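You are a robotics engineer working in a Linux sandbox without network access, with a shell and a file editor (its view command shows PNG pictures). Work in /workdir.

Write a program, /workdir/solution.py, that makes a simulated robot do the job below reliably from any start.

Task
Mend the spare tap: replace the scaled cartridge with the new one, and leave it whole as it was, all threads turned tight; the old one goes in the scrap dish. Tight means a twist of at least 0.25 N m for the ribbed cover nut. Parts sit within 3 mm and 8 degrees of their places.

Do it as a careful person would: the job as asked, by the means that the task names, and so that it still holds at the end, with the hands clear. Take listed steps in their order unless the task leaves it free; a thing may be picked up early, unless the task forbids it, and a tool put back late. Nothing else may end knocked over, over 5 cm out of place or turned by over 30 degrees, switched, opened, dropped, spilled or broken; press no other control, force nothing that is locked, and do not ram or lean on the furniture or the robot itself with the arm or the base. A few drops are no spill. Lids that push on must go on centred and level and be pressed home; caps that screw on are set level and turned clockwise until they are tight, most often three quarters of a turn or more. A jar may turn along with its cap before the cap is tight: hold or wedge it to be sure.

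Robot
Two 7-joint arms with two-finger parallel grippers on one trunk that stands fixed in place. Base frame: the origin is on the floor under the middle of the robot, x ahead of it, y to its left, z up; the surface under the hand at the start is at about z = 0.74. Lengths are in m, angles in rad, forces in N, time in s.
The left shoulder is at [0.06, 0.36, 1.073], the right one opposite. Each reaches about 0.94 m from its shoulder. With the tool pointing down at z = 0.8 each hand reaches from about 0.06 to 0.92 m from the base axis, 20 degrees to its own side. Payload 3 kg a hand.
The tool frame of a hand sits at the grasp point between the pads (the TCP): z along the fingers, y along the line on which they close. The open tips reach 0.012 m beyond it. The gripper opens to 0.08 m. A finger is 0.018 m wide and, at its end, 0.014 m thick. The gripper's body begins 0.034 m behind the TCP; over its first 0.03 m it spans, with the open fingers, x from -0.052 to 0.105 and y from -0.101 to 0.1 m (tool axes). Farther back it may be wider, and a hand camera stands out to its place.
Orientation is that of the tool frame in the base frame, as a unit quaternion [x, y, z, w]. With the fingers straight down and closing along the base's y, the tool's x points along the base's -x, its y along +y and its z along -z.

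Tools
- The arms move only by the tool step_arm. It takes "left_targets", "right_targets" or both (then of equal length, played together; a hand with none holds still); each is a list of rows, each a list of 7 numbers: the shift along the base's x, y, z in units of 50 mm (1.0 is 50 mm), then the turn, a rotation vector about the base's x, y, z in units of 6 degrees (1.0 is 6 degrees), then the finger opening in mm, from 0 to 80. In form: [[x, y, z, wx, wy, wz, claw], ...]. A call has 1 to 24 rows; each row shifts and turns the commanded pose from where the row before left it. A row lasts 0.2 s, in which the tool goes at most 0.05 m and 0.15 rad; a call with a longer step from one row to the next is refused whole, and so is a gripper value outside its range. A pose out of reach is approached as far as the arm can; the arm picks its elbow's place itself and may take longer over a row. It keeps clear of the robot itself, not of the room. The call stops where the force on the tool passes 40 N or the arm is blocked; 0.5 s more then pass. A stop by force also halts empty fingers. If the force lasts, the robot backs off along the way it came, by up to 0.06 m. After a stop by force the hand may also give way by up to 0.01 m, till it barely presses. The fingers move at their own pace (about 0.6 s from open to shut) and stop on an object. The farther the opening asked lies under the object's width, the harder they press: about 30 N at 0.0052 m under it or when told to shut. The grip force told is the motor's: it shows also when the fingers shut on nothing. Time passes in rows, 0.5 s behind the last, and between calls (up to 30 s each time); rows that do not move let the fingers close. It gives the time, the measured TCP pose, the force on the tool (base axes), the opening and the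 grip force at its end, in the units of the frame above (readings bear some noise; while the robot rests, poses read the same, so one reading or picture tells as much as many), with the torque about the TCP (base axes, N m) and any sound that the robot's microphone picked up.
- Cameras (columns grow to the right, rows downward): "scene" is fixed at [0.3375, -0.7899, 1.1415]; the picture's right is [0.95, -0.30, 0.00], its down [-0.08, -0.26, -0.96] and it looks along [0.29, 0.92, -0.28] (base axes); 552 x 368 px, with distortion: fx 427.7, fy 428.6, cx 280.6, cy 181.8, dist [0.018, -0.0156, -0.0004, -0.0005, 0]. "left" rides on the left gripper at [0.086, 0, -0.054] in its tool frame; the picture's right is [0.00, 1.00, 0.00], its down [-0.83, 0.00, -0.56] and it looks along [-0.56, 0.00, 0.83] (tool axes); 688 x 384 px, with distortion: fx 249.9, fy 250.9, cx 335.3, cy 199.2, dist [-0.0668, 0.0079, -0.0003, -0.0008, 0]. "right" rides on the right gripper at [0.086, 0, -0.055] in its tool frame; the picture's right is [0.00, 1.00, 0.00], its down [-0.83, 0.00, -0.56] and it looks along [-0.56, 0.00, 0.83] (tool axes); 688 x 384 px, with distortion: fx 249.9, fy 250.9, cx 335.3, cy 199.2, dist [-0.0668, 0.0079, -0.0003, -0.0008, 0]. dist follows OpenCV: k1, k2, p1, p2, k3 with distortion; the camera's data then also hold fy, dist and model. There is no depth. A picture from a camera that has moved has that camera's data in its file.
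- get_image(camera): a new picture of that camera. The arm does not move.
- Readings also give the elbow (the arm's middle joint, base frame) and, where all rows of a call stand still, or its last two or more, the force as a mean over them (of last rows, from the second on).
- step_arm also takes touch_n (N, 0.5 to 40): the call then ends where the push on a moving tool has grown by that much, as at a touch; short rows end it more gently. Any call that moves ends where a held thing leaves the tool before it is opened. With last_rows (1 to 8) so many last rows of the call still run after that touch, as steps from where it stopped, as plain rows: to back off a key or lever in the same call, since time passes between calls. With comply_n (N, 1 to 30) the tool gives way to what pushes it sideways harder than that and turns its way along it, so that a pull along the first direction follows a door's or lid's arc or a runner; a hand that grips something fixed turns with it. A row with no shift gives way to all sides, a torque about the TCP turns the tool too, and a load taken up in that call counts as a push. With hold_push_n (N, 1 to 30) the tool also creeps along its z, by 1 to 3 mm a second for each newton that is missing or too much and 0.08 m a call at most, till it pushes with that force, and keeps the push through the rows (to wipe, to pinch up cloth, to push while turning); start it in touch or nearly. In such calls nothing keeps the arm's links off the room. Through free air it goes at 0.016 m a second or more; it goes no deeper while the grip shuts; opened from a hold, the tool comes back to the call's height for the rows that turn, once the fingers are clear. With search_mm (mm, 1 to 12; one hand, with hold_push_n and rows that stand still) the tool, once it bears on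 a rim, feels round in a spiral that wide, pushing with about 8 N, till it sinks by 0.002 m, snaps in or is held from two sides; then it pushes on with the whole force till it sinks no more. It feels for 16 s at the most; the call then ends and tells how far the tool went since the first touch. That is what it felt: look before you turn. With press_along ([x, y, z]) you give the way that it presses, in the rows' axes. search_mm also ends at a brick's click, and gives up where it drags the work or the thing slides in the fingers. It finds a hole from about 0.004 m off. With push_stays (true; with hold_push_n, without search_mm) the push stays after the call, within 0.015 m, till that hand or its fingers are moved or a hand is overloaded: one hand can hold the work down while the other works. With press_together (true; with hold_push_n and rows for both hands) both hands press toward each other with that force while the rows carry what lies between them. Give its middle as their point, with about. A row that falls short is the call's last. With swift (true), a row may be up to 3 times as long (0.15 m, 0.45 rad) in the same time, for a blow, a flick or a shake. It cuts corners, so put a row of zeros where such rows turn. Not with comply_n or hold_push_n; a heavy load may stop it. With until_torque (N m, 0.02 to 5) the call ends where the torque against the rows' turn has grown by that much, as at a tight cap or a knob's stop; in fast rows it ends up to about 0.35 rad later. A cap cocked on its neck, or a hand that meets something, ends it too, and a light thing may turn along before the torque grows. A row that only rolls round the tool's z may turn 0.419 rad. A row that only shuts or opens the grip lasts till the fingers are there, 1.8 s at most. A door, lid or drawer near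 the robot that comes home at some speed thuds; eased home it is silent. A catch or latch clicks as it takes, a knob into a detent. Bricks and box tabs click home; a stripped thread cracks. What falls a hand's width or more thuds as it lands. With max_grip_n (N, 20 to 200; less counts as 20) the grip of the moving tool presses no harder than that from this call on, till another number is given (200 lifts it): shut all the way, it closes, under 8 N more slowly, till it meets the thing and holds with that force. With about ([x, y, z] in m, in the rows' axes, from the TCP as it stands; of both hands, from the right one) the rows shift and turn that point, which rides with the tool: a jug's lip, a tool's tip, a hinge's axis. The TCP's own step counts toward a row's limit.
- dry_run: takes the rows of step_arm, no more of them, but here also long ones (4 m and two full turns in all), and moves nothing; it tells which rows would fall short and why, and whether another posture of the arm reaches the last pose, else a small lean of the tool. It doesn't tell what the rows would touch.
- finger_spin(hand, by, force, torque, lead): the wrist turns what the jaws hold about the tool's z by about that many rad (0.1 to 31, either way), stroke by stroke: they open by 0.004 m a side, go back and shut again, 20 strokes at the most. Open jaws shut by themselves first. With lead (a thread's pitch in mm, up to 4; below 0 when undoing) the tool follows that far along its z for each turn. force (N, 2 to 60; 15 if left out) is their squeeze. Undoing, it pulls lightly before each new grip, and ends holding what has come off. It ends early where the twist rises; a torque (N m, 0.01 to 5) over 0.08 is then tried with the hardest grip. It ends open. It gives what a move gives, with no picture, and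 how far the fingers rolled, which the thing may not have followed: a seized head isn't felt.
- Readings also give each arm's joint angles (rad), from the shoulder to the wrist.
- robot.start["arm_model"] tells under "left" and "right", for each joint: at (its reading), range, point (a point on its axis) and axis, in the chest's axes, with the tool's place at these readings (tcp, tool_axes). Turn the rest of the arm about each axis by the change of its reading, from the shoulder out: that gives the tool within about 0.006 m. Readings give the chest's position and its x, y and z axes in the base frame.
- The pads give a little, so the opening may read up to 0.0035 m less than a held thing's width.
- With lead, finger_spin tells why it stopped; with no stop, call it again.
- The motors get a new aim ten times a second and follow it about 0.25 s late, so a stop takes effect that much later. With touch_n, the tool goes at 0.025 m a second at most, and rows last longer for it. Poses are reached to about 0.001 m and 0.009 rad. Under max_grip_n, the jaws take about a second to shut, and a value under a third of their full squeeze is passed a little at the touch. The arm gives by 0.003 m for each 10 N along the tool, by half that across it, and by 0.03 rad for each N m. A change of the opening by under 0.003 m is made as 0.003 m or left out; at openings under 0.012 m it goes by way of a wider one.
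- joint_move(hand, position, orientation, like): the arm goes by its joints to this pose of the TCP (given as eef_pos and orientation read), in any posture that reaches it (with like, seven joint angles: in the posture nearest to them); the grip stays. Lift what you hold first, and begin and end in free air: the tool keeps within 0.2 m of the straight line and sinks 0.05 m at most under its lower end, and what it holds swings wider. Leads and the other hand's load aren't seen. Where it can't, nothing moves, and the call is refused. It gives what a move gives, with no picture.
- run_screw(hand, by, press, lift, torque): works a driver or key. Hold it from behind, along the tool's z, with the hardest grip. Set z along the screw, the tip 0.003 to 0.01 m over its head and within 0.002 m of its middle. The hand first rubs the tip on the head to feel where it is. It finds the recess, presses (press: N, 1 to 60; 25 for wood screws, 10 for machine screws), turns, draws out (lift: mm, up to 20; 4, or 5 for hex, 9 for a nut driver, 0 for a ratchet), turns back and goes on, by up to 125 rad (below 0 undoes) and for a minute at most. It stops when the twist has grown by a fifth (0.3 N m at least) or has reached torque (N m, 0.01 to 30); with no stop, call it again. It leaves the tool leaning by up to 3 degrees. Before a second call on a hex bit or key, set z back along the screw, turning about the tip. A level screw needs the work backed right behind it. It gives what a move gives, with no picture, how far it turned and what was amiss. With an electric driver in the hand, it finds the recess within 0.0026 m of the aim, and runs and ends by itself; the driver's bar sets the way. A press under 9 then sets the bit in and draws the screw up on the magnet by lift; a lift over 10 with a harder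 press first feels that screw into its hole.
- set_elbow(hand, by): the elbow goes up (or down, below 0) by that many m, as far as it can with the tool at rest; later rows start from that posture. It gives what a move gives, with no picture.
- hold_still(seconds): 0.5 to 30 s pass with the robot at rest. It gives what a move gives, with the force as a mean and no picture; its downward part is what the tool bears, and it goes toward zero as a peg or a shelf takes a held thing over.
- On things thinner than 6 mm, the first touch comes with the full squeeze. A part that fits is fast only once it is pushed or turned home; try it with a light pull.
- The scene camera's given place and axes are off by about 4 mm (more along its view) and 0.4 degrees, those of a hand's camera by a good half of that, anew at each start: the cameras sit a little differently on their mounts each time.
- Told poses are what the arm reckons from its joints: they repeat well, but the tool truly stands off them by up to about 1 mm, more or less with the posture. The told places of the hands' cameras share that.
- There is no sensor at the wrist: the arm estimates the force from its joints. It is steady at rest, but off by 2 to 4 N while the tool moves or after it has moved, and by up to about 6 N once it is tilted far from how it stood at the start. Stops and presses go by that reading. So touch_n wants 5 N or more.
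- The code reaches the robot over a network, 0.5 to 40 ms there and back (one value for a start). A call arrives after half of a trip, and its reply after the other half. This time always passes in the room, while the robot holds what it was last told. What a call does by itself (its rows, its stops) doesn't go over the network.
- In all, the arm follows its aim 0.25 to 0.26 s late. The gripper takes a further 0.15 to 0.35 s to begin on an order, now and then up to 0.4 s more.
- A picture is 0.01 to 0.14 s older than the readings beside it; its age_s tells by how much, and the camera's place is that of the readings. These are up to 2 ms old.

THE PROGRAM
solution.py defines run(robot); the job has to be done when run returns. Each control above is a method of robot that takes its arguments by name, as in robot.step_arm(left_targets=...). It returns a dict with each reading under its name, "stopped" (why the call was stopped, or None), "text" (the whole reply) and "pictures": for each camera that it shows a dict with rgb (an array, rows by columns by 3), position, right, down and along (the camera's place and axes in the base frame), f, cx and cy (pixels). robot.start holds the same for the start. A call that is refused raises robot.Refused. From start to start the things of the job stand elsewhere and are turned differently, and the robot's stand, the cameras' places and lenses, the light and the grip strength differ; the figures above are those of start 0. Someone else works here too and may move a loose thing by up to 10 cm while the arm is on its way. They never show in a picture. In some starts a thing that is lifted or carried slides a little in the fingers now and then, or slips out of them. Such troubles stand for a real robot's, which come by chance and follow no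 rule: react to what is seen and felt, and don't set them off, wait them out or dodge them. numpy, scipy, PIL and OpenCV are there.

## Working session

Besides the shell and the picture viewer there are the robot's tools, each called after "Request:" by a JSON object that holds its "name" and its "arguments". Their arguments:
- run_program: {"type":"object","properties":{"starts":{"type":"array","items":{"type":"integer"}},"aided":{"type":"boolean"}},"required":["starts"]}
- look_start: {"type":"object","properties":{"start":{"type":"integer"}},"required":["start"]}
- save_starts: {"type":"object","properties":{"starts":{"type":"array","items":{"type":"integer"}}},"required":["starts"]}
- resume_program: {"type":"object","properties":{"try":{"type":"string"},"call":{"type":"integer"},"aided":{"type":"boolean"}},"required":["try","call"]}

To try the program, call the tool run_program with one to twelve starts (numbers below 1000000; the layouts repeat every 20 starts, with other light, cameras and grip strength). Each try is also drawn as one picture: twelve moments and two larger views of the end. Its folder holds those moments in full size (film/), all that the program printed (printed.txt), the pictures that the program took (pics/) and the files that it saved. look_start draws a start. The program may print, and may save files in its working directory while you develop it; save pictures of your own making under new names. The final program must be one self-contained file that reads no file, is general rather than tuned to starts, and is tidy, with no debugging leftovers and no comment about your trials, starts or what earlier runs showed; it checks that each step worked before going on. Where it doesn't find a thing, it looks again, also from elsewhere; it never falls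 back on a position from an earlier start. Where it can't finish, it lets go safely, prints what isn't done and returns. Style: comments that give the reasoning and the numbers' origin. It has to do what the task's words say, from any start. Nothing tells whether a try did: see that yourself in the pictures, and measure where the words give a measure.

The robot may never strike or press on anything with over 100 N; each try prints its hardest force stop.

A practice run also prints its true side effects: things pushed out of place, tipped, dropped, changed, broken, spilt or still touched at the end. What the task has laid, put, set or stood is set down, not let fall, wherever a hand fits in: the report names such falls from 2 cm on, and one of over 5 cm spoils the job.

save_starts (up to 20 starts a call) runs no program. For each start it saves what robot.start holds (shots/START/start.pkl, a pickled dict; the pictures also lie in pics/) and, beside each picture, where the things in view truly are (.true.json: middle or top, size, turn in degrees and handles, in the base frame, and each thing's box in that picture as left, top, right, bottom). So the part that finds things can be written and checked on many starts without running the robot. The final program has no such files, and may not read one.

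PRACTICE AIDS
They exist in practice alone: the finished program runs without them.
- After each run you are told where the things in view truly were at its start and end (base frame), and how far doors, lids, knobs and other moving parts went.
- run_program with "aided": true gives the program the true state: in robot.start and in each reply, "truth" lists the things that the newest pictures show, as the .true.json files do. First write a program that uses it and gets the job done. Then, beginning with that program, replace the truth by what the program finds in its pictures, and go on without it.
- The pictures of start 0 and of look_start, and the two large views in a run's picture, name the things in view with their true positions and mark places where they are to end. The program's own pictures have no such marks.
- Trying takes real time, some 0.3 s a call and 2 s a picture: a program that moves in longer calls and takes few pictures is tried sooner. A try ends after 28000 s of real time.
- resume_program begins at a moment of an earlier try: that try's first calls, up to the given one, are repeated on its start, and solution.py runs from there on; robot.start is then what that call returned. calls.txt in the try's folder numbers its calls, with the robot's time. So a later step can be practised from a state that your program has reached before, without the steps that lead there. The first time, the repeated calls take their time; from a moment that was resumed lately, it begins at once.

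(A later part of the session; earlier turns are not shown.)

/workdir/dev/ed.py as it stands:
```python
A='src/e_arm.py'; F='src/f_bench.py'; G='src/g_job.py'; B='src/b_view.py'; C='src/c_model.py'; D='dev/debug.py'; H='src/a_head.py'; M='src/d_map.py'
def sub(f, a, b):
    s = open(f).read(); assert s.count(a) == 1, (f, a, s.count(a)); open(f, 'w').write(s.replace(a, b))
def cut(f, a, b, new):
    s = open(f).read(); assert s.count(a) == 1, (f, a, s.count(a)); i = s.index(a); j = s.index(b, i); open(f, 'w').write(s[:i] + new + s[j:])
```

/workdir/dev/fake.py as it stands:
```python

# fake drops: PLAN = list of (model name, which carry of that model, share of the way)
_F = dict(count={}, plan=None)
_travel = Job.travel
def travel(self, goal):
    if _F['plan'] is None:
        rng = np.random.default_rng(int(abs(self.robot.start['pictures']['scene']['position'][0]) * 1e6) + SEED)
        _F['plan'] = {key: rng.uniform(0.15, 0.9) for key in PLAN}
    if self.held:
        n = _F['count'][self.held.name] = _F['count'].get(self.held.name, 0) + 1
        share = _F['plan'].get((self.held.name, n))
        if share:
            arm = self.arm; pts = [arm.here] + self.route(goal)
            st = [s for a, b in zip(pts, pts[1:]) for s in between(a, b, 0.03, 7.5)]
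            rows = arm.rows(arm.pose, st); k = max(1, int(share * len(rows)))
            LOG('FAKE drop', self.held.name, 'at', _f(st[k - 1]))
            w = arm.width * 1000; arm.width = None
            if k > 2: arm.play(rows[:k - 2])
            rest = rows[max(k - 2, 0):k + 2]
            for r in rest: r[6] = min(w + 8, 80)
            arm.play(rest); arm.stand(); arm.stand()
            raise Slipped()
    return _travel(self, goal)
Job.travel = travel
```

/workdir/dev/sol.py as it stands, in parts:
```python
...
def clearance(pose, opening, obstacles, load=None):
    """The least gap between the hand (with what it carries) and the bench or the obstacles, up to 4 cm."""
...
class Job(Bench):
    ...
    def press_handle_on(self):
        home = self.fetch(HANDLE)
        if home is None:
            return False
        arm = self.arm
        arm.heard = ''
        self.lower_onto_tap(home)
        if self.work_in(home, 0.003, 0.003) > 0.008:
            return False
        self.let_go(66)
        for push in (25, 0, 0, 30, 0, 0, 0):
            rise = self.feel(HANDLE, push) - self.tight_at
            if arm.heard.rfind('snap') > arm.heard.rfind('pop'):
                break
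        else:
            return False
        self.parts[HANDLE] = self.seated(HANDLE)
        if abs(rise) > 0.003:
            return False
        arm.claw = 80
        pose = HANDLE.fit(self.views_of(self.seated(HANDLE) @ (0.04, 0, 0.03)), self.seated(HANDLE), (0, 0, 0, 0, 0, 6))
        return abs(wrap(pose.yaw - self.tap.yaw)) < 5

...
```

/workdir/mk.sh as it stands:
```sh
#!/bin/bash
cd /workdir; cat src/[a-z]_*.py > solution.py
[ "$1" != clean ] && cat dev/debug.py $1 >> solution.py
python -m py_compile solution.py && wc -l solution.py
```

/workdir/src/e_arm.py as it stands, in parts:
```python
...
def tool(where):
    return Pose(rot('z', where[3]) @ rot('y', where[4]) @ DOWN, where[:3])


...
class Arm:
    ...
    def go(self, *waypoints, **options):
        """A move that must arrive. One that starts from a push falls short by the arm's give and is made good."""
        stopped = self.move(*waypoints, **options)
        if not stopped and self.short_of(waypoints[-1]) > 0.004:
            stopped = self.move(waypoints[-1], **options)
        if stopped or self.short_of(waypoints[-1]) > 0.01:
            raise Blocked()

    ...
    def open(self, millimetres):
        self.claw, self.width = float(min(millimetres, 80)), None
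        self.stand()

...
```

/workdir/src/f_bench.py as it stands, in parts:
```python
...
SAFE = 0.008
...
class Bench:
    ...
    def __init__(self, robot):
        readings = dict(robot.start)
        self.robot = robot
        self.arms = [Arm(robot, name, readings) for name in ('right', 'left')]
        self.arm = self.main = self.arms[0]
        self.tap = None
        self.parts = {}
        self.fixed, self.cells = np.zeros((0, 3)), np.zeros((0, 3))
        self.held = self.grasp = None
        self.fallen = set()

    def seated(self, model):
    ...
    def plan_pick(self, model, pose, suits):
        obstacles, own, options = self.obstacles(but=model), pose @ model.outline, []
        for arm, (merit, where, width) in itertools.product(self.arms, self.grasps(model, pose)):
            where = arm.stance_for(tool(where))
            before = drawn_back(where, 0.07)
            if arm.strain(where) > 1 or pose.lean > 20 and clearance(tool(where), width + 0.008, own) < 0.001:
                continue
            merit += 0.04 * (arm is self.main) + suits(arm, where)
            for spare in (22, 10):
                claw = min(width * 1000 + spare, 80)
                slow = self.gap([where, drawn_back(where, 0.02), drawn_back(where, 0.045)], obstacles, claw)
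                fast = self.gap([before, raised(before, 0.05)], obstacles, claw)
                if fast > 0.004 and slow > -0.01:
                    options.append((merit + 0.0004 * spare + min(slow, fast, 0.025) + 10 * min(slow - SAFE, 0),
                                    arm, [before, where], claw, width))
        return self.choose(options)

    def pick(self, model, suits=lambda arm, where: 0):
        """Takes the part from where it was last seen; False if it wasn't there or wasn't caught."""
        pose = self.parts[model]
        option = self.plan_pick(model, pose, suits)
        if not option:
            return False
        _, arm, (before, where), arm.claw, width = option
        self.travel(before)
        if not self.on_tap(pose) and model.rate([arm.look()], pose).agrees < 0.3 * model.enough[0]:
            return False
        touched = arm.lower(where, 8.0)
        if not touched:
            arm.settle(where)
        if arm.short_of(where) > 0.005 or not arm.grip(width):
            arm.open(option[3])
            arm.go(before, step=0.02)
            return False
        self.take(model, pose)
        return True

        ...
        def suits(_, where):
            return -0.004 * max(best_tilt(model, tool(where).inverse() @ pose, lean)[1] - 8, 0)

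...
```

Request:
{"name": "run_program", "arguments": {"starts": [67,68,69,70,71,72], "aided": true}}

```text
start 67: the program ran to its end; ended at 680 s after 415 calls; force stops 2, the hardest at 40 N; side effects: none; picture: runs/036_start67/film.png
truly, at the start (base frame, m): new cartridge middle [0.381, 0.079, 0.774], turned -109.0 degrees; ribbed cover nut middle [0.468, -0.126, 0.852], turned -90.0 degrees; tap handle middle [0.429, -0.126, 0.892], turned -90.0 degrees; scrap dish top [0.417, -0.269, 0.744], turned 63.0 degrees; filter housing middle [0.503, 0.169, 0.8], turned 90.0 degrees; filter housing middle [0.573, 0.259, 0.8], turned 90.0 degrees; filter housing middle [0.453, 0.259, 0.8], turned 90.0 degrees; swan-neck spout middle [0.3, 0.236, 0.833], turned -90.0 degrees; leaflet middle [0.786, -0.126, 0.873], turned -84.0 degrees
truly, at the end (base frame, m): ribbed cover nut middle [0.468, -0.126, 0.852], turned -124.0 degrees; tap handle middle [0.429, -0.125, 0.89], turned -91.0 degrees; scaled cartridge middle [0.416, -0.269, 0.778], turned -166.0 degrees; scrap dish top [0.417, -0.269, 0.744], turned 63.0 degrees; sealing ring middle [0.328, 0.566, 0.758], turned 90.0 degrees; flow knob middle [0.328, 0.429, 0.75], turned 90.0 degrees; swan-neck spout middle [0.3, 0.236, 0.833], turned -90.0 degrees; vent stopper middle [0.328, 0.334, 0.764], turned -90.0 degrees; sealing ring middle [0.328, 0.654, 0.758], turned 90.0 degrees; filter housing middle [0.453, 0.259, 0.8], turned 90.0 degrees; inlet elbow middle [0.336, 0.286, 0.769], turned -90.0 degrees; ring rest middle [0.328, 0.654, 0.748], turned -90.0 degrees
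The tap is mended.

start 68: the program ran to its end; ended at 798 s after 489 calls; force stops 0; side effects: none; picture: runs/036_start68/film.png
truly, at the start (base frame, m): new cartridge middle [0.306, 0.135, 0.774], turned -70.0 degrees; ribbed cover nut middle [0.468, 0.024, 0.852], turned -90.0 degrees; tap handle middle [0.429, 0.024, 0.892], turned -90.0 degrees; scrap dish top [0.321, -0.018, 0.744], turned 74.0 degrees; filter housing middle [0.503, 0.319, 0.8], turned 90.0 degrees; filter housing middle [0.453, 0.409, 0.8], turned 90.0 degrees; filter housing middle [0.573, 0.409, 0.8], turned 90.0 degrees; swan-neck spout middle [0.3, 0.386, 0.833], turned -90.0 degrees; inlet elbow middle [0.336, 0.436, 0.769], turned -90.0 degrees; fitting stand middle [0.328, 0.434, 0.752], turned -90.0 degrees
truly, at the end (base frame, m): ribbed cover nut middle [0.468, 0.024, 0.852], turned -34.0 degrees; tap handle middle [0.429, 0.024, 0.892], turned -90.0 degrees; scaled cartridge middle [0.319, -0.018, 0.778], turned -101.0 degrees; scrap dish top [0.321, -0.018, 0.744], turned 74.0 degrees; swan-neck spout middle [0.272, 0.392, 0.833], turned -100.0 degrees; filter housing middle [0.453, 0.409, 0.8], turned 90.0 degrees; inlet elbow middle [0.318, 0.432, 0.769], turned -103.0 degrees; flow knob middle [0.328, 0.579, 0.75], turned 90.0 degrees; filter housing middle [0.51, 0.334, 0.8], turned 86.0 degrees; fitting stand middle [0.31, 0.432, 0.752], turned -103.0 degrees; red tea towel middle [0.478, -0.564, 0.763], its own corners [[0.444, -0.48, 0.741], [0.386, -0.569, 0.742], [0.445, -0.685, 0.754], [0.613, -0.484, 0.741]], 19% lying open; filter housing middle [0.573, 0.409, 0.8], turned 90.0 degrees; sealing ring middle [0.328, 0.716, 0.758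], turned 90.0 degrees
The tap is mended.

start 69: the program ran to its end; ended at 949 s after 592 calls; force stops 0; side effects: none; picture: runs/036_start69/film.png
truly, at the start (base frame, m): new cartridge middle [0.328, 0.042, 0.774], turned 45.0 degrees; ribbed cover nut middle [0.468, 0.074, 0.852], turned -90.0 degrees; tap handle middle [0.429, 0.074, 0.892], turned -90.0 degrees; scrap dish top [0.374, -0.077, 0.744], turned 106.0 degrees; filter housing middle [0.503, 0.369, 0.8], turned 90.0 degrees; leaflet middle [0.723, 0.145, 0.873], turned -74.0 degrees; filter housing middle [0.453, 0.459, 0.8], turned 90.0 degrees; filter housing middle [0.573, 0.459, 0.8], turned 90.0 degrees; swan-neck spout middle [0.3, 0.436, 0.833], turned -90.0 degrees; scrap dish middle [0.374, -0.077, 0.751], turned -74.0 degrees
truly, at the end (base frame, m): new cartridge middle [0.467, 0.075, 0.859], turned -88.0 degrees; ribbed cover nut middle [0.468, 0.074, 0.852], turned -155.0 degrees; tap handle middle [0.342, 0.318, 0.757], turned 46.0 degrees; scaled cartridge middle [0.374, -0.076, 0.778], turned -129.0 degrees; scrap dish top [0.374, -0.077, 0.744], turned 106.0 degrees; swan-neck spout middle [0.3, 0.436, 0.833], turned -90.0 degrees; filter housing middle [0.453, 0.459, 0.8], turned 90.0 degrees; inlet elbow middle [0.336, 0.486, 0.769], turned -90.0 degrees; filter housing middle [0.503, 0.369, 0.8], turned 90.0 degrees; fitting stand middle [0.328, 0.484, 0.752], turned -90.0 degrees; red tea towel middle [0.478, -0.514, 0.763], its own corners [[0.444, -0.43, 0.741], [0.385, -0.519, 0.742], [0.445, -0.635, 0.754], [0.613, -0.434, 0.741]], 19% lying open; filter housing middle [0.573, 0.459, 0.8], turned 90.0 degrees; flow knob middle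 [0.328, 0.629, 0.75], turned 90.0 degrees
Not done: press the handle on.

start 70: the program ran to its end; ended at 801 s after 496 calls; force stops 1, the hardest at 40 N; side effects: none; picture: runs/036_start70/film.png
truly, at the start (base frame, m): new cartridge middle [0.381, 0.062, 0.774], turned -88.0 degrees; ribbed cover nut middle [0.518, 0.024, 0.852], turned -90.0 degrees; tap handle middle [0.479, 0.024, 0.892], turned -90.0 degrees; scrap dish top [0.467, -0.12, 0.744], turned 73.0 degrees; filter housing middle [0.553, 0.319, 0.8], turned 90.0 degrees; filter housing middle [0.503, 0.409, 0.8], turned 90.0 degrees; swan-neck spout middle [0.35, 0.386, 0.833], turned -90.0 degrees; filter housing middle [0.623, 0.409, 0.8], turned 90.0 degrees; leaflet middle [0.723, 0.043, 0.873], turned -89.0 degrees; inlet elbow middle [0.386, 0.436, 0.769], turned -90.0 degrees
truly, at the end (base frame, m): ribbed cover nut middle [0.518, 0.024, 0.852], turned 123.0 degrees; tap handle middle [0.48, 0.024, 0.891], turned -90.0 degrees; scaled cartridge middle [0.467, -0.117, 0.778], turned -165.0 degrees; scrap dish top [0.467, -0.12, 0.744], turned 73.0 degrees; swan-neck spout middle [0.35, 0.386, 0.833], turned -90.0 degrees; inlet elbow middle [0.386, 0.436, 0.769], turned -90.0 degrees; vent stopper middle [0.378, 0.484, 0.764], turned -90.0 degrees; filter housing middle [0.503, 0.409, 0.8], turned 90.0 degrees; flow knob middle [0.378, 0.579, 0.75], turned 90.0 degrees; fitting stand middle [0.378, 0.434, 0.752], turned -90.0 degrees; red tea towel middle [0.528, -0.564, 0.763], its own corners [[0.494, -0.48, 0.741], [0.436, -0.569, 0.742], [0.495, -0.685, 0.754], [0.663, -0.484, 0.741]], 19% lying open; filter housing middle [0.553, 0.319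, 0.8], turned 90.0 degrees; filter housing middle [0.623, 0.409, 0.8], turned 90.0 degrees; sealing ring middle [0.378, 0.716, 0.758], turned 90.0 degrees
The tap is mended.

start 71: the program ran to its end; ended at 686 s after 432 calls; force stops 0; side effects: none; picture: runs/036_start71/film.png
truly, at the start (base frame, m): new cartridge middle [0.661, 0.044, 0.774], turned -160.0 degrees; ribbed cover nut middle [0.618, 0.124, 0.852], turned -90.0 degrees; tap handle middle [0.579, 0.124, 0.892], turned -90.0 degrees; scrap dish top [0.519, 0.021, 0.744], turned 55.0 degrees; swan-neck spout middle [0.45, 0.486, 0.833], turned -90.0 degrees; filter housing middle [0.653, 0.419, 0.8], turned 90.0 degrees; filter housing middle [0.603, 0.509, 0.8], turned 90.0 degrees; inlet elbow middle [0.486, 0.536, 0.769], turned -90.0 degrees; filter housing middle [0.723, 0.509, 0.8], turned 90.0 degrees; fitting stand middle [0.478, 0.534, 0.752], turned -90.0 degrees; vent stopper middle [0.478, 0.584, 0.764], turned -90.0 degrees
truly, at the end (base frame, m): ribbed cover nut middle [0.618, 0.124, 0.852], turned 83.0 degrees; tap handle middle [0.579, 0.123, 0.892], turned -88.0 degrees; scaled cartridge middle [0.52, 0.021, 0.778], turned -6.0 degrees; scrap dish top [0.519, 0.021, 0.744], turned 55.0 degrees; filter housing middle [0.603, 0.509, 0.8], turned 90.0 degrees; fitting stand middle [0.478, 0.534, 0.752], turned -90.0 degrees
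The tap is mended.

start 72: the program ran to its end; ended at 191 s after 136 calls; force stops 0; side effects: none; picture: runs/036_start72/film.png
truly, at the start (base frame, m): new cartridge middle [0.576, 0.117, 0.774], turned 125.0 degrees; ribbed cover nut middle [0.518, -0.076, 0.852], turned -90.0 degrees; tap handle middle [0.479, -0.076, 0.892], turned -90.0 degrees; scrap dish top [0.418, 0.053, 0.744], turned -91.0 degrees; filter housing middle [0.623, 0.309, 0.8], turned 90.0 degrees; filter housing middle [0.553, 0.219, 0.8], turned 90.0 degrees; filter housing middle [0.503, 0.309, 0.8], turned 90.0 degrees; swan-neck spout middle [0.35, 0.286, 0.833], turned -90.0 degrees; leaflet middle [0.805, -0.027, 0.873], turned -81.0 degrees; inlet elbow middle [0.386, 0.336, 0.769], turned -90.0 degrees
truly, at the end (base frame, m): new cartridge middle [0.576, 0.117, 0.774], turned 125.0 degrees; ribbed cover nut middle [0.518, -0.076, 0.852], turned -90.0 degrees; tap handle middle [0.598, -0.372, 0.757], turned -142.0 degrees; scaled cartridge middle [0.517, -0.076, 0.859], turned -90.0 degrees; scrap dish top [0.418, 0.053, 0.744], turned -91.0 degrees; swan-neck spout middle [0.35, 0.286, 0.833], turned -90.0 degrees; flow knob middle [0.378, 0.479, 0.75], turned 90.0 degrees; sealing ring middle [0.378, 0.616, 0.758], turned 90.0 degrees; filter housing middle [0.503, 0.309, 0.8], turned 90.0 degrees; fitting stand middle [0.378, 0.334, 0.752], turned -90.0 degrees; sealing ring middle [0.378, 0.704, 0.758], turned 90.0 degrees
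Stopped: the handle is nowhere to be seen.
Not done: pull the handle off; unscrew the cover nut; put the scaled cartridge in the dish; seat the new cartridge; screw the cover nut tight; press the handle on.
```

```bash
cd /workdir; N=14 dev/S 67 68 69 70 71 72
```

```text
== 67 680s y179.7 The tap is mended.
 82 FAKE drop handle at [ 440.7 -122.4 939.4 -0.5 0.2]
 88 !! set_down Slipped()
 134 << stopped stopped in row 24 (right hand): LIMIT 40 N [0.4686, -0.1263, 0.8788]
 265 FAKE drop cover nut at [509. -47.4 946. 174. 0.2]
 269 << heard: thud
 271 !! set_down Slipped()
 669 << stopped stopped in row 3 (right hand): LIMIT 40 N [0.4682, -0.1261, 0.9167]
   h 2.2; c 0.8; c -9.2; s 0.7; wi 0.9; n 0.8; c 6.6; tw 1.03 ; c 0.5; wi 1.1; h 2.3; H y179.8 ag0.76 y-91.0; 
== 68 798s l0.0) The tap is mended.
 88 FAKE drop handle at [464.8 100. 939.9 -18.7 -0.1]
 92 << heard: thud
 94 !! set_down Slipped()
 284 FAKE drop cover nut at [429.9 200. 946.4 21.6 -0.3]
 289 << heard: thud
 291 !! set_down Slipped()
 606 turn_over(handle)
 641 turn_over(handle)
 703 turn_over(handle)
   h -6.3; c 0.6; c -8.5; s 0.9; wi 0.6; n 0.8; c 6.6; tw 0.71 ; c 0.8; wi 1.3; h 2.6; H y-179.5 ag0.88 y-90.0; 
== 69 949s l0.0) Not done: press the handle on.
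 85 FAKE drop handle at [449.3 121.9 939.9 -2.9 -0.2]
 88 << heard: thud
 90 !! set_down Slipped()
 265 FAKE drop cover nut at [344.7 145.7 944.9 34.5 0.3]
 269 << heard: thud
 271 !! set_down Slipped()
 628 turn_over(handle)
 652 turn_over(handle)
 675 turn_over(handle)
 698 turn_over(handle)
 719 turn_over(handle)
 742 turn_over(handle)
 766 turn_over(handle)
 790 turn_over(handle)
   h -6.6; c 0.5; c -8.6; s 0.7; wi 7.7; n 0.8; c 6.6; tw 0.72 ; c 0.4; 
== 70 801s l0.0) The tap is mended.
 84 FAKE drop handle at [489.3 190. 940.1 -5.3 -0.2]
 89 << heard: thud
 91 !! set_down Slipped()
 266 FAKE drop cover nut at [518.2 24.6 945. 185. -0.1]
 271 !! set_down Slipped()
 699 << stopped stopped in row 5 (right hand): LIMIT 40 N [0.5196, 0.0244, 0.9157]
   h -8.9; c 0.6; c 6.8; c 6.7; s 1.0; wi 0.8; n 0.8; c 14.8; c 6.6; tw 0.6 ; c 0.7; wi 1.1; h 4.5; h -0.1; wi 2.4; h 2.3; H y178.5 ag0.83 y-90.0; 
== 71 686s l0.0) The tap is mended.
 84 FAKE drop handle at [579. 277.5 839. -9.5 -0. ]
 88 << heard: thud
 90 !! set_down Slipped()
 246 FAKE drop cover nut at [503. 179.1 946.3 24.5 -0.3]
 250 << heard: thud
 252 !! set_down Slipped()
   h -6.2; c 0.4; c -8.7; s 0.9; wi 0.3; n 0.7; c 6.5; tw 0.65 ; c 0.5; wi 0.9; h 2.2; H y-178.3 ag0.89 y-88.0; 
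== 72 191s l0.0) Not done: pull the handle off; unscrew the cover nut; put the scaled cartridge in the dish; seat the
 84 FAKE drop handle at [ 489. -120.1 939.1 0.2 -0.2]
 88 << heard: thud
 90 !! set_down Slipped()
   h -8.6; 
```

```bash
cd /workdir && dev/L 67 640 700 230; echo; dev/L 70 670 810 200 | grep -v -E 'candid|inspect|grip'; echo; dev/K 69 590 760 50
```

```text
 645 lower([ 358.9 -110.7 759. -0.2 0. ], 8) -> False @[ 359.7 -110. 758.4 -0.3 0.2] F[2.2, 0.7, -0.3] T0.18 op66.2 g0.0
 648 grip(0.044) -> True @[ 359.3 -110.7 759.2 -0.3 0.1] F[2.7, 0.9, -2.4] T0.07 op43.5 g44.9
 659 lower([ 468.5 -126. 882.2 -0.4 0.1]) -> True @[ 468.5 -125.9 889.3 -0.8 0.1] F[0.6, 0.6, 0.3] T0.05 op43.5 g45.5
 659 work_in([ 468.5 -126. 888.2 -0.4 0.1], 0.003) -> 0.0011 
 668 lower([ 468.1 -126. 907.3 -0.3 0. ]) -> True @[ 467.7 -126.2 917.6 -0.3 0. ] F[1.9, 0.3, -0.9] T0.02 op0.0 g32.7
 669 << stopped stopped in row 3 (right hand): LIMIT 40 N [0.4682, -0.1261, 0.9167]
 670 << heard: snap
 670 feel(handle, 25) -> 0.0023 
 676 final handle P([ 468.1 -126. 869. ] y179.8 l0.0 ag0.76 ex2817 [0.76]) T[0.429, -0.125, 0.89] y-91.0 t0 z[0.868, 0.913] @V35
 680 END tap P([ 468.1 -126. 740. ] y179.7 l0.0) right mount [-0.0005 -0.0005 -0.0023 0.0017 0.0012 0.0002] pics 36 real 711 cpu 52

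 683 lower([518. 24.3 882.1 -0.3 0.4]) -> True @[519.1 24.1 899.8 -0.3 0.3] F[4.9, 0.5, 0.5] T0.0 op43.5 g41.4
 688 << stopped stopped in row 2 (right hand): it sank and bears again, or is held from two sides; the commanded pose is now t [0.5192, 0.0244, 0.8892]
 688 work_in([518. 24.3 888.1 -0.3 0.4], 0.003) -> 0.0011 
 698 lower([518.2 24.3 907.3 -0.2 0. ]) -> True @[518.9 24.8 919.8 -0.5 0.2] F[1.3, 0.0, 4.7] T0.18 op0.0 g29.0
 699 << stopped stopped in row 5 (right hand): LIMIT 40 N [0.5196, 0.0244, 0.9157]
 700 << heard: snap
 700 feel(handle, 25) -> 0.0045 
 700 -> False 
 700 press_handle_on()
 708 lower([518.2 24.3 907.3 -0.2 0. ]) -> True @[517.5 23.9 915.2 0.1 0. ] F[-1.9, 1.5, 3.9] T0.16 op0.0 g0.0
 709 feel(handle) -> -0.0001 
 709 take_off(handle)
 720 lower([518.2 24.3 888. -0.2 0. ], 8) -> False @[518.8 24.5 889.2 -0.3 0. ] F[-1.1, 0.8, 4.2] T0.36 op66.1 g0.1
 726 << heard: pop
 726 set_down([[0.0739,[380. 130. 740.]],[0.07312,[450. 190. 740.]],..], 0.2294, 1)
 734 lower([419.5 134.4 743.9 11.9 0.2]) -> True @[419.6 135.3 760.3 11.9 0.3] F[-0.3, -0.2, 3.6] T0.26 op42.6 g40.5
 737 -> False 
 737 press_handle_on()
 744 -> P([421.2 136.2 740. ] y-168.4 l0.0 ag0.87 ex3244 [0.87]) T[0.382, 0.128, 0.763] y-79.0 t0 z[0.74, 0.786] @V33
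 763 lower([421.2 136.2 759. 11.6 0. ], 8) -> False @[421.5 137.2 757.6 11.6 -0.3] F[-2.0, 0.4, 4.2] T0.14 op65.8 g0.1
 776 lower([518.6 24.3 881.7 -0.2 0.2]) -> True @[519.6 24.2 890.1 0. 0.6] F[2.4, 1.1, 0.3] T0.15 op43.5 g41.0
 776 work_in([518.6 24.3 887.7 -0.2 0.2], 0.003) -> 0.0024 
 787 lower([518.2 24.3 907.3 -0.2 0. ]) -> True @[518.3 24.8 917.6 -0.1 0. ] F[0.8, 0.5, 3.8] T0.17 op0.0 g31.9
 789 << heard: snap
 791 feel(handle, 25) -> 0.0023 
 797 final handle P([518.2 24. 869. ] y178.5 l0.0 ag0.83 ex3068 [0.83]) T[0.48, 0.024, 0.891] y-90.0 t0 z[0.868, 0.913] @V36
 801 END tap P([518.2 24.3 740. ] y179.8 l0.0) right mount [-0.001 0.0021 -0.0003 0.0005 -0.0023 -0.0004] pics 37 real 820 cpu 55

590 <<  row 14 (left hand): the torque grew by the amount asked [0, 0, 0] | 609 twist() -> 0.72  | 622 low [468 74 870 0 0] T z878 | 622 feel(cover nut) -> 0.0004  | 622 press_handle_on() | 628 =[376 348 758] y-161 l87 ag0.86 ex1370 T[343 315 758] y46.0 t93 z[728 787] @V36 | 628 turn_over(handle) | 628 plan [-0,left,..]  | 644 low [379 337 760 -71 45] T z782 | 646 press_handle_on() | 652 =[375 348 758] y-162 l85 ag0.85 ex1377 T[342 316 757] y46.0 t93 z[728 787] @V39 | 652 turn_over(handle) | 652 plan [-0,left,..]  | 667 low [378 338 761 -72 45] T z782 | 669 press_handle_on() | 675 =[375 350 762] y-161 l90 ag0.81 ex1275 T[342 316 757] y46.0 t93 z[728 787] @V42 | 675 turn_over(handle) | 675 plan [-0,left,..]  | 691 low [378 340 764 -71 45] T z782 | 692 press_handle_on() | 698 =[375 348 758] y-162 l86 ag0.86 ex1384 T[342 316 757] y46.0 t93 z[728 787] @V45 | 698 turn_over(handle) | 698 plan [-0,left,..]  | 712 low [378 338 760 -72 45] T z782 | 713 press_handle_on() | 719 =[375 349 758] y-162 l87 ag0.86 ex1371 T[342 317 757] y46.0 t93 z[728 787] @V48 | 719 turn_over(handle) | 719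 plan [-0,left,..]  | 735 low [378 338 761 -72 45] T z782 | 736 press_handle_on() | 742 =[375 349 757] y-162 l87 ag0.87 ex1393 T[342 317 757] y46.0 t93 z[728 787] @V51 | 742 turn_over(handle) | 742 plan [-0,left,..]  | 758 low [378 338 760 -72 45] T z782 | 760 press_handle_on()
```

```bash
cd /workdir && cat dev/off.py | head -70; python3 - <<'EOF'
import cv2,numpy as np
d='runs/036_start69/'
ims=[cv2.imread(d+f'V{n:03d}.png') for n in (35,36,37,38)]
cv2.imwrite('v/a.png',np.vstack([np.hstack(ims[:2]),np.hstack(ims[2:])]))
EOF
```

```text
import sys,pickle,json,glob,os,time
sys.path.insert(0,'/workdir/dev')
import numpy as np,cv2
np.set_printoptions(precision=4, suppress=True, linewidth=170)
src=''.join(open(f).read() for f in sorted(glob.glob('/workdir/src/[a-z]_*.py')))
open('/workdir/dev/sol.py','w').write(src)
from sol import *
def V(f,cams):
    p=pickle.load(open(f,'rb'))
    h=min(('left','right'),key=lambda h:np.linalg.norm(p[h+'_pos']-p['position']))
    v=View(p,cams.setdefault(h,Camera()),Pose(Rotation.from_quat(p[h+'_quat']).as_matrix(),p[h+'_pos']),p[h+'_opening'],p.get('holding',False)); v.side=h; v.name=f
    return v
def bgr(v): return v.picture['rgb'][:,:,::-1].copy()
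def grid_im(ims,cols):
    H=max(i.shape[0] for i in ims);W=max(i.shape[1] for i in ims)
    ims=[cv2.copyMakeBorder(i,0,H-i.shape[0],0,W-i.shape[1],0) for i in ims]
    while len(ims)%cols: ims.append(np.zeros_like(ims[0]))
    return np.vstack([np.hstack(ims[i:i+cols]) for i in range(0,len(ims),cols)])
def calib(views,guess,cam):
    obs=[]
    for v in views:
        q=dot_pairs(v,guess,0.02)
        if q: obs.append((v,v.project(np.array(q[0][1:]))[0]))
    def res(x):
        d=flat(x[3])*DOT_GAP/2; P=np.array([x[:3]+d,x[:3]-d]); m=x[4:]
        return np.r_[np.concatenate([(v.project(P,m)[0]-uv).ravel() for v,uv in obs])/0.5,m[:3]/0.002,m[3:]/0.005,(x[2]-DOTS_Z)/0.0005]
    s=least_squares(res,np.r_[guess,90,np.zeros(6)],loss='soft_l1',x_scale=np.r_[[1e-3]*3,1,[1e-3]*3,[3e-3]*3])
    cam.mount=s.x[4:]; return s.x
def overlay(v,model,pose,r=45,size=220):
    g,w=model.match([v],pose.axes[None],pose.origin[None])
    c=v.project((pose@model.middle)[None])[0][0]; k=size/(2*r)
    M=np.float32([[k,0,size/2-k*c[0]],[0,k,size/2-k*c[1]]])
    im=cv2.warpAffine(bgr(v),M,(size,size),flags=cv2.INTER_CUBIC); im2=im.copy()
    uv=v.project(pose@model.points)[0]
    for q,gg,ww in zip(uv,g[0],w[0]):
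        if ww>0.02:
            x,y=(q-c)*k+size/2; cv2.circle(im2,(int(x),int(y)),1,(0,255,0) if gg>0 else (0,0,255),-1)
    return np.vstack([im,im2])
def RV(run,n):
    d=pickle.load(open(f'{run}/V{n:03d}.pkl','rb')); p=d['p']; p['rgb']=cv2.imread(f'{run}/V{n:03d}.png')[:,:,::-1].copy()
    c=Camera(); c.mount=d['mount']; c.wood=d['wood']
    v=View(p,c,Pose(*d['hand']),d['opening']); v.d=d; v.truth=d['truth']; v.side=d['side']; v.name=f'{run}/{n}'
    return v
def R_(s): return sorted(glob.glob(f'/workdir/runs/*_start{s}'))[-1]
def mapim(run):
    P,B=pickle.load(open(run+'/map.pkl','rb'))
    H=np.zeros((90,120)); ij=lambda P:(np.round((P[:,0]-0.1)/CELL).astype(int),np.round((P[:,1]+0.6)/CELL).astype(int))
    H[ij(B)]=0.02; np.maximum.at(H,ij(P),P[:,2]-TABLE+0.03)
    return cv2.resize(cv2.applyColorMap(np.uint8(np.clip(H/0.33,0,1)*255),cv2.COLORMAP_TURBO),None,fx=5,fy=5,interpolation=0)
MODELS={m.name:m for m in (NEW,OLD,NUT,HANDLE,DISH)}
TN={'cover nut':'ribbed cover nut','handle':'tap handle'}
def bench_at(run,n):
    v=RV(run,n); j=Bench.__new__(Job); j.fixed,j.cells=pickle.load(open(run+'/map.pkl','rb'))
    j.tap=Pose(*v.d['tap']); j.parts={MODELS[k]:Pose(*q) for k,q in v.d['parts'].items()}; j.fallen={MODELS[k] for k in v.d.get('fallen',[])}; j.held=None
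    return j
def PP(p,m): return 'mid%s l%.0f y%.0f ag%.2f ex%.0f'%(((p@m.middle)*1000).round(),p.lean,p.yaw,p.agrees,p.explains)
```

View /workdir/v/a.png

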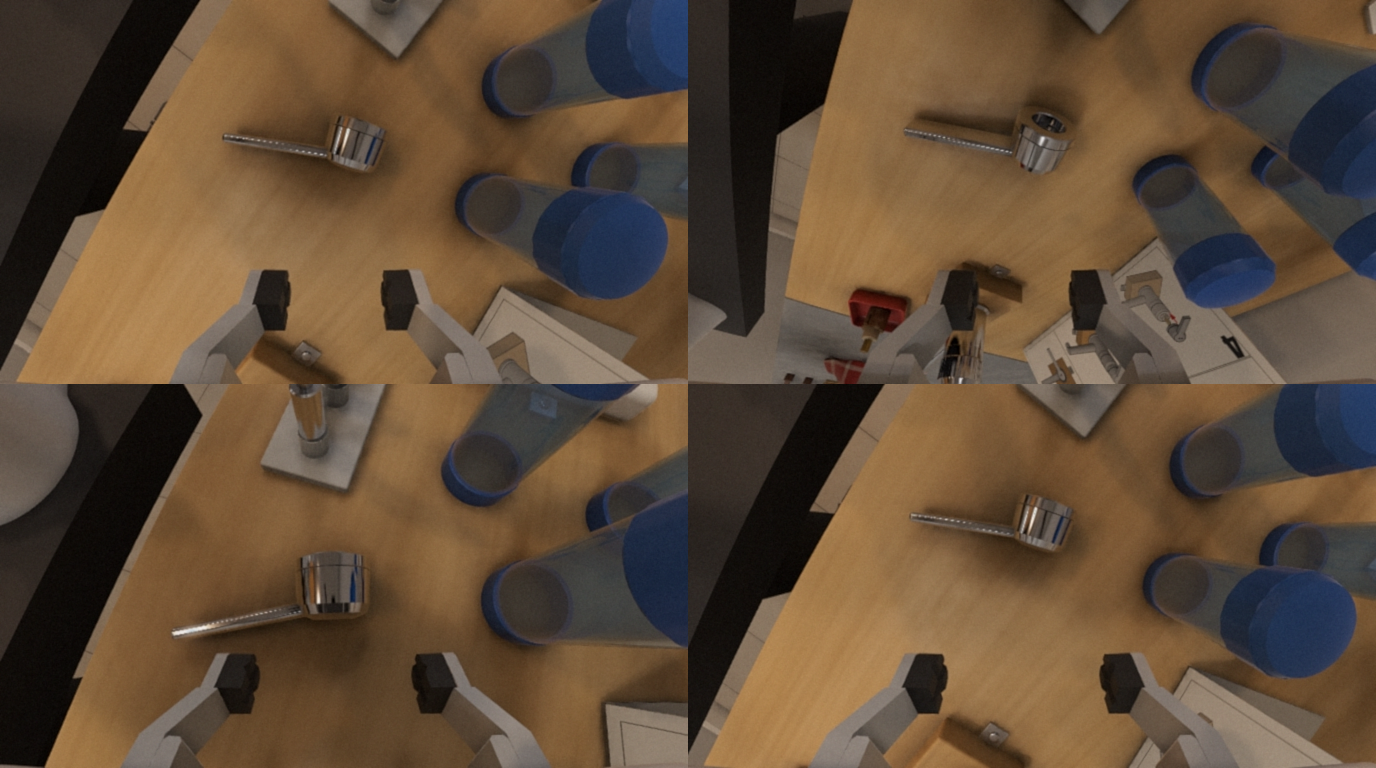

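```bash
cd /workdir && cat > /tmp/e1.py <<'EOF'
exec(open('dev/ed.py').read())
sub(F, "clearance(tool(where), width + 0.008, own) < 0.001:", "clearance(tool(where), width + 0.012, own) < SAFE:")
sub(F, """            merit += 0.04 * (arm is self.main) + suits(arm, where)
""", """            merit += 0.04 * (arm is self.main) + suits(arm, where)
            merit -= 0.06 * sum((abs(where - miss) < (0.02, 0.02, 0.02, 10, 8)).all() for miss in self.misses)
""")
sub(F, """            arm.open(option[3])
            arm.go(before""", """            self.misses.append(where)
            arm.open(option[3])
            arm.go(before""")
sub(F, """        self.fallen = set()
""", """        self.fallen, self.misses = set(), []
""")
sub(G, """            if arm.heard.rfind('snap') > arm.heard.rfind('pop'):""", """            if not push and arm.heard.rfind('snap') > arm.heard.rfind('pop'):""")
EOF
python3 /tmp/e1.py
cat > dev/p.py <<'EOF'
SEED = 1
PLAN = [('scaled cartridge', 1), ('new cartridge', 1)]
EOF
./mk.sh "dev/fake.py dev/p.py"; python3 -c "import solution"
```

```text
1481 solution.py
```

Request:
{"name": "run_program", "arguments": {"starts": [73,74,75,76,77,78,79,80], "aided": true}}

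```text
start 73: the program ran to its end; ended at 753 s after 463 calls; force stops 0; side effects: tap worn was dropped, not set down; picture: runs/037_start73/film.png
truly, at the start (base frame, m): new cartridge middle [0.535, 0.206, 0.774], turned 178.0 degrees; ribbed cover nut middle [0.468, 0.024, 0.852], turned -90.0 degrees; tap handle middle [0.429, 0.024, 0.892], turned -90.0 degrees; scrap dish top [0.391, -0.122, 0.744], turned 56.0 degrees; filter housing middle [0.503, 0.319, 0.8], turned 90.0 degrees; filter housing middle [0.573, 0.409, 0.8], turned 90.0 degrees; leaflet middle [0.747, 0.116, 0.873], turned -81.0 degrees; filter housing middle [0.453, 0.409, 0.8], turned 90.0 degrees; swan-neck spout middle [0.3, 0.386, 0.833], turned -90.0 degrees
truly, at the end (base frame, m): ribbed cover nut middle [0.468, 0.024, 0.852], turned -2.0 degrees; tap handle middle [0.429, 0.023, 0.892], turned -89.0 degrees; scaled cartridge middle [0.388, -0.123, 0.778], turned -131.0 degrees; scrap dish top [0.391, -0.122, 0.744], turned 56.0 degrees; swan-neck spout middle [0.3, 0.386, 0.833], turned -90.0 degrees; filter housing middle [0.453, 0.409, 0.8], turned 90.0 degrees; fitting stand middle [0.328, 0.434, 0.752], turned -90.0 degrees; red tea towel middle [0.478, -0.564, 0.763], its own corners [[0.444, -0.48, 0.741], [0.385, -0.569, 0.742], [0.445, -0.685, 0.754], [0.613, -0.484, 0.741]], 19% lying open; filter housing middle [0.503, 0.319, 0.8], turned 90.0 degrees; filter housing middle [0.573, 0.409, 0.8], turned 90.0 degrees
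The tap is mended.

start 74: the program ran to its end; ended at 766 s after 476 calls; force stops 0; side effects: tap worn was dropped, not set down; picture: runs/037_start74/film.png
truly, at the start (base frame, m): new cartridge middle [0.334, -0.126, 0.774], turned 129.0 degrees; ribbed cover nut middle [0.518, -0.126, 0.852], turned -90.0 degrees; tap handle middle [0.479, -0.126, 0.892], turned -90.0 degrees; scrap dish top [0.398, -0.237, 0.744], turned 101.0 degrees; filter housing middle [0.553, 0.169, 0.8], turned 90.0 degrees; scrap dish middle [0.398, -0.237, 0.751], turned -79.0 degrees; filter housing middle [0.503, 0.259, 0.8], turned 90.0 degrees; filter housing middle [0.623, 0.259, 0.8], turned 90.0 degrees; leaflet middle [0.798, -0.046, 0.873], turned -81.0 degrees; swan-neck spout middle [0.35, 0.236, 0.833], turned -90.0 degrees
truly, at the end (base frame, m): ribbed cover nut middle [0.518, -0.126, 0.852], turned 127.0 degrees; tap handle middle [0.479, -0.126, 0.892], turned -90.0 degrees; scaled cartridge middle [0.395, -0.239, 0.778], turned -41.0 degrees; scrap dish top [0.398, -0.237, 0.744], turned 101.0 degrees; sealing ring middle [0.378, 0.566, 0.758], turned 90.0 degrees; flow knob middle [0.378, 0.429, 0.75], turned 90.0 degrees; swan-neck spout middle [0.35, 0.236, 0.833], turned -90.0 degrees; vent stopper middle [0.378, 0.334, 0.764], turned -90.0 degrees; sealing ring middle [0.378, 0.654, 0.758], turned 90.0 degrees; inlet elbow middle [0.386, 0.286, 0.769], turned -90.0 degrees; ring rest middle [0.378, 0.654, 0.748], turned -90.0 degrees; filter housing middle [0.503, 0.259, 0.8], turned 90.0 degrees
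The tap is mended.

start 75: the program ran to its end; ended at 797 s after 483 calls; force stops 0; side effects: tap worn was dropped, not set down; picture: runs/037_start75/film.png
truly, at the start (base frame, m): new cartridge middle [0.536, 0.085, 0.774], turned 143.0 degrees; ribbed cover nut middle [0.518, -0.076, 0.852], turned -90.0 degrees; tap handle middle [0.479, -0.076, 0.892], turned -90.0 degrees; scrap dish top [0.397, -0.054, 0.744], turned 13.0 degrees; filter housing middle [0.553, 0.219, 0.8], turned 90.0 degrees; filter housing middle [0.503, 0.309, 0.8], turned 90.0 degrees; swan-neck spout middle [0.35, 0.286, 0.833], turned -90.0 degrees; filter housing middle [0.623, 0.309, 0.8], turned 90.0 degrees; inlet elbow middle [0.386, 0.336, 0.769], turned -90.0 degrees; leaflet middle [0.683, -0.063, 0.873], turned -92.0 degrees; fitting stand middle [0.378, 0.334, 0.752], turned -90.0 degrees; vent stopper middle [0.378, 0.384, 0.764], turned -90.0 degrees
truly, at the end (base frame, m): ribbed cover nut middle [0.518, -0.076, 0.852], turned 129.0 degrees; tap handle middle [0.479, -0.077, 0.892], turned -89.0 degrees; scaled cartridge middle [0.42, -0.059, 0.778], turned -60.0 degrees; scrap dish top [0.397, -0.054, 0.744], turned 13.0 degrees; swan-neck spout middle [0.35, 0.286, 0.833], turned -90.0 degrees; vent stopper middle [0.378, 0.384, 0.764], turned -90.0 degrees; flow knob middle [0.378, 0.479, 0.75], turned 90.0 degrees; inlet elbow middle [0.386, 0.336, 0.769], turned -90.0 degrees; sealing ring middle [0.378, 0.616, 0.758], turned 90.0 degrees; filter housing middle [0.503, 0.309, 0.8], turned 90.0 degrees; fitting stand middle [0.378, 0.334, 0.752], turned -90.0 degrees; sealing ring middle [0.378, 0.704, 0.758], turned 90.0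 degrees
The tap is mended.

start 76: the program ran to its end; ended at 768 s after 473 calls; force stops 0; side effects: tap worn was dropped, not set down; picture: runs/037_start76/film.png
truly, at the start (base frame, m): new cartridge middle [0.365, 0.194, 0.774], turned 21.0 degrees; ribbed cover nut middle [0.468, 0.024, 0.852], turned -90.0 degrees; tap handle middle [0.429, 0.024, 0.892], turned -90.0 degrees; scrap dish top [0.351, -0.071, 0.744], turned 104.0 degrees; filter housing middle [0.573, 0.409, 0.8], turned 90.0 degrees; filter housing middle [0.503, 0.319, 0.8], turned 90.0 degrees; filter housing middle [0.453, 0.409, 0.8], turned 90.0 degrees; leaflet middle [0.713, 0.066, 0.873], turned -91.0 degrees; swan-neck spout middle [0.3, 0.386, 0.833], turned -90.0 degrees
truly, at the end (base frame, m): ribbed cover nut middle [0.468, 0.024, 0.852], turned -2.0 degrees; tap handle middle [0.429, 0.023, 0.892], turned -89.0 degrees; scaled cartridge middle [0.336, -0.041, 0.76], turned -70.0 degrees; scrap dish top [0.345, -0.073, 0.744], turned 109.0 degrees; swan-neck spout middle [0.3, 0.386, 0.833], turned -90.0 degrees; filter housing middle [0.453, 0.409, 0.8], turned 90.0 degrees; inlet elbow middle [0.336, 0.436, 0.769], turned -90.0 degrees; vent stopper middle [0.328, 0.484, 0.764], turned -90.0 degrees; fitting stand middle [0.328, 0.434, 0.752], turned -90.0 degrees; red tea towel middle [0.478, -0.564, 0.763], its own corners [[0.444, -0.48, 0.741], [0.385, -0.569, 0.742], [0.445, -0.685, 0.754], [0.613, -0.484, 0.741]], 19% lying open; filter housing middle [0.503, 0.319, 0.8], turned 90.0 degrees; filter housing middle [0.573, 0.409, 0.8], turned 90.0 degrees
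The tap is mended.

start 77: the program ran to its end; ended at 806 s after 510 calls; force stops 0; side effects: none; picture: runs/037_start77/film.png
truly, at the start (base frame, m): new cartridge middle [0.375, -0.062, 0.774], turned -156.0 degrees; ribbed cover nut middle [0.468, -0.126, 0.852], turned -90.0 degrees; tap handle middle [0.429, -0.126, 0.892], turned -90.0 degrees; scrap dish top [0.354, -0.221, 0.744], turned 102.0 degrees; leaflet middle [0.677, -0.028, 0.873], turned -100.0 degrees; filter housing middle [0.503, 0.169, 0.8], turned 90.0 degrees; filter housing middle [0.573, 0.259, 0.8], turned 90.0 degrees; scrap dish middle [0.354, -0.221, 0.751], turned -78.0 degrees; filter housing middle [0.453, 0.259, 0.8], turned 90.0 degrees
truly, at the end (base frame, m): new cartridge middle [0.466, -0.126, 0.859], turned -89.0 degrees; ribbed cover nut middle [0.468, -0.126, 0.852], turned 108.0 degrees; tap handle middle [0.429, -0.126, 0.892], turned -89.0 degrees; scaled cartridge middle [0.336, -0.223, 0.76], turned -110.0 degrees; scrap dish top [0.337, -0.225, 0.744], turned 110.0 degrees; swan-neck spout middle [0.3, 0.236, 0.833], turned -90.0 degrees; vent stopper middle [0.328, 0.334, 0.764], turned -90.0 degrees; filter housing middle [0.453, 0.259, 0.8], turned 90.0 degrees; inlet elbow middle [0.336, 0.286, 0.769], turned -90.0 degrees
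The tap is mended.

start 78: the program ran to its end; ended at 782 s after 484 calls; force stops 0; side effects: none; picture: runs/037_start78/film.png
truly, at the start (base frame, m): new cartridge middle [0.522, 0.207, 0.774], turned 128.0 degrees; ribbed cover nut middle [0.568, 0.024, 0.852], turned -90.0 degrees; tap handle middle [0.529, 0.024, 0.892], turned -90.0 degrees; scrap dish top [0.411, -0.111, 0.744], turned 103.0 degrees; filter housing middle [0.603, 0.319, 0.8], turned 90.0 degrees; filter housing middle [0.553, 0.409, 0.8], turned 90.0 degrees; filter housing middle [0.673, 0.409, 0.8], turned 90.0 degrees; swan-neck spout middle [0.4, 0.386, 0.833], turned -90.0 degrees; inlet elbow middle [0.436, 0.436, 0.769], turned -90.0 degrees; leaflet middle [0.84, 0.123, 0.873], turned -79.0 degrees; fitting stand middle [0.428, 0.434, 0.752], turned -90.0 degrees
truly, at the end (base frame, m): ribbed cover nut middle [0.568, 0.024, 0.852], turned -103.0 degrees; tap handle middle [0.529, 0.024, 0.892], turned -89.0 degrees; scaled cartridge middle [0.41, -0.109, 0.778], turned -83.0 degrees; scrap dish top [0.411, -0.111, 0.744], turned 103.0 degrees; swan-neck spout middle [0.4, 0.386, 0.833], turned -90.0 degrees; inlet elbow middle [0.436, 0.436, 0.769], turned -90.0 degrees; filter housing middle [0.553, 0.409, 0.8], turned 90.0 degrees; flow knob middle [0.428, 0.579, 0.75], turned 90.0 degrees; fitting stand middle [0.428, 0.434, 0.752], turned -90.0 degrees
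The tap is mended.

start 79: the program ran to its end; ended at 788 s after 483 calls; force stops 1, the hardest at 40 N; side effects: none; picture: runs/037_start79/film.png
truly, at the start (base frame, m): new cartridge middle [0.592, -0.02, 0.774], turned -127.0 degrees; ribbed cover nut middle [0.468, 0.024, 0.852], turned -90.0 degrees; tap handle middle [0.429, 0.024, 0.892], turned -90.0 degrees; scrap dish top [0.335, -0.074, 0.744], turned 125.0 degrees; filter housing middle [0.503, 0.319, 0.8], turned 90.0 degrees; filter housing middle [0.573, 0.409, 0.8], turned 90.0 degrees; filter housing middle [0.453, 0.409, 0.8], turned 90.0 degrees; leaflet middle [0.762, 0.021, 0.873], turned -94.0 degrees; swan-neck spout middle [0.3, 0.386, 0.833], turned -90.0 degrees
truly, at the end (base frame, m): new cartridge middle [0.466, 0.024, 0.859], turned -90.0 degrees; ribbed cover nut middle [0.468, 0.024, 0.852], turned 62.0 degrees; tap handle middle [0.428, 0.024, 0.891], turned -90.0 degrees; scaled cartridge middle [0.332, -0.076, 0.778], turned -89.0 degrees; scrap dish top [0.335, -0.074, 0.744], turned 125.0 degrees; swan-neck spout middle [0.3, 0.386, 0.833], turned -90.0 degrees; filter housing middle [0.453, 0.409, 0.8], turned 90.0 degrees; inlet elbow middle [0.336, 0.436, 0.769], turned -90.0 degrees; vent stopper middle [0.328, 0.484, 0.764], turned -90.0 degrees; fitting stand middle [0.328, 0.434, 0.752], turned -90.0 degrees; red tea towel middle [0.478, -0.564, 0.763], its own corners [[0.444, -0.48, 0.741], [0.386, -0.569, 0.742], [0.445, -0.685, 0.754], [0.613, -0.484, 0.741]], 19% lying open; filter housing middle [0.503, 0.319, 0.8], turned 90.0 degrees; filter housing middle [0.573, 0.409, 0.8], turned 90.0 degrees; sealing ring middle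 [0.328, 0.716, 0.758], turned 90.0 degrees
The tap is mended.

start 80: the program ran to its end; ended at 909 s after 602 calls; force stops 0; side effects: none; picture: runs/037_start80/film.png
truly, at the start (base frame, m): new cartridge middle [0.637, 0.151, 0.774], turned -74.0 degrees; ribbed cover nut middle [0.618, -0.076, 0.852], turned -90.0 degrees; tap handle middle [0.579, -0.076, 0.892], turned -90.0 degrees; scrap dish top [0.588, -0.224, 0.744], turned 74.0 degrees; filter housing middle [0.653, 0.219, 0.8], turned 90.0 degrees; filter housing middle [0.603, 0.309, 0.8], turned 90.0 degrees; filter housing middle [0.723, 0.309, 0.8], turned 90.0 degrees; swan-neck spout middle [0.45, 0.286, 0.833], turned -90.0 degrees; scrap dish middle [0.588, -0.224, 0.751], turned -106.0 degrees
truly, at the end (base frame, m): new cartridge middle [0.617, -0.076, 0.859], turned -90.0 degrees; ribbed cover nut middle [0.618, -0.076, 0.852], turned 109.0 degrees; tap handle middle [0.579, -0.076, 0.892], turned -90.0 degrees; scaled cartridge middle [0.584, -0.245, 0.778], turned 131.0 degrees; scrap dish top [0.588, -0.224, 0.744], turned 74.0 degrees; swan-neck spout middle [0.45, 0.286, 0.833], turned -90.0 degrees; vent stopper middle [0.478, 0.384, 0.764], turned -90.0 degrees; flow knob middle [0.478, 0.479, 0.75], turned 90.0 degrees; sealing ring middle [0.478, 0.616, 0.758], turned 90.0 degrees; inlet elbow middle [0.486, 0.336, 0.769], turned -90.0 degrees
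The tap is mended.
```

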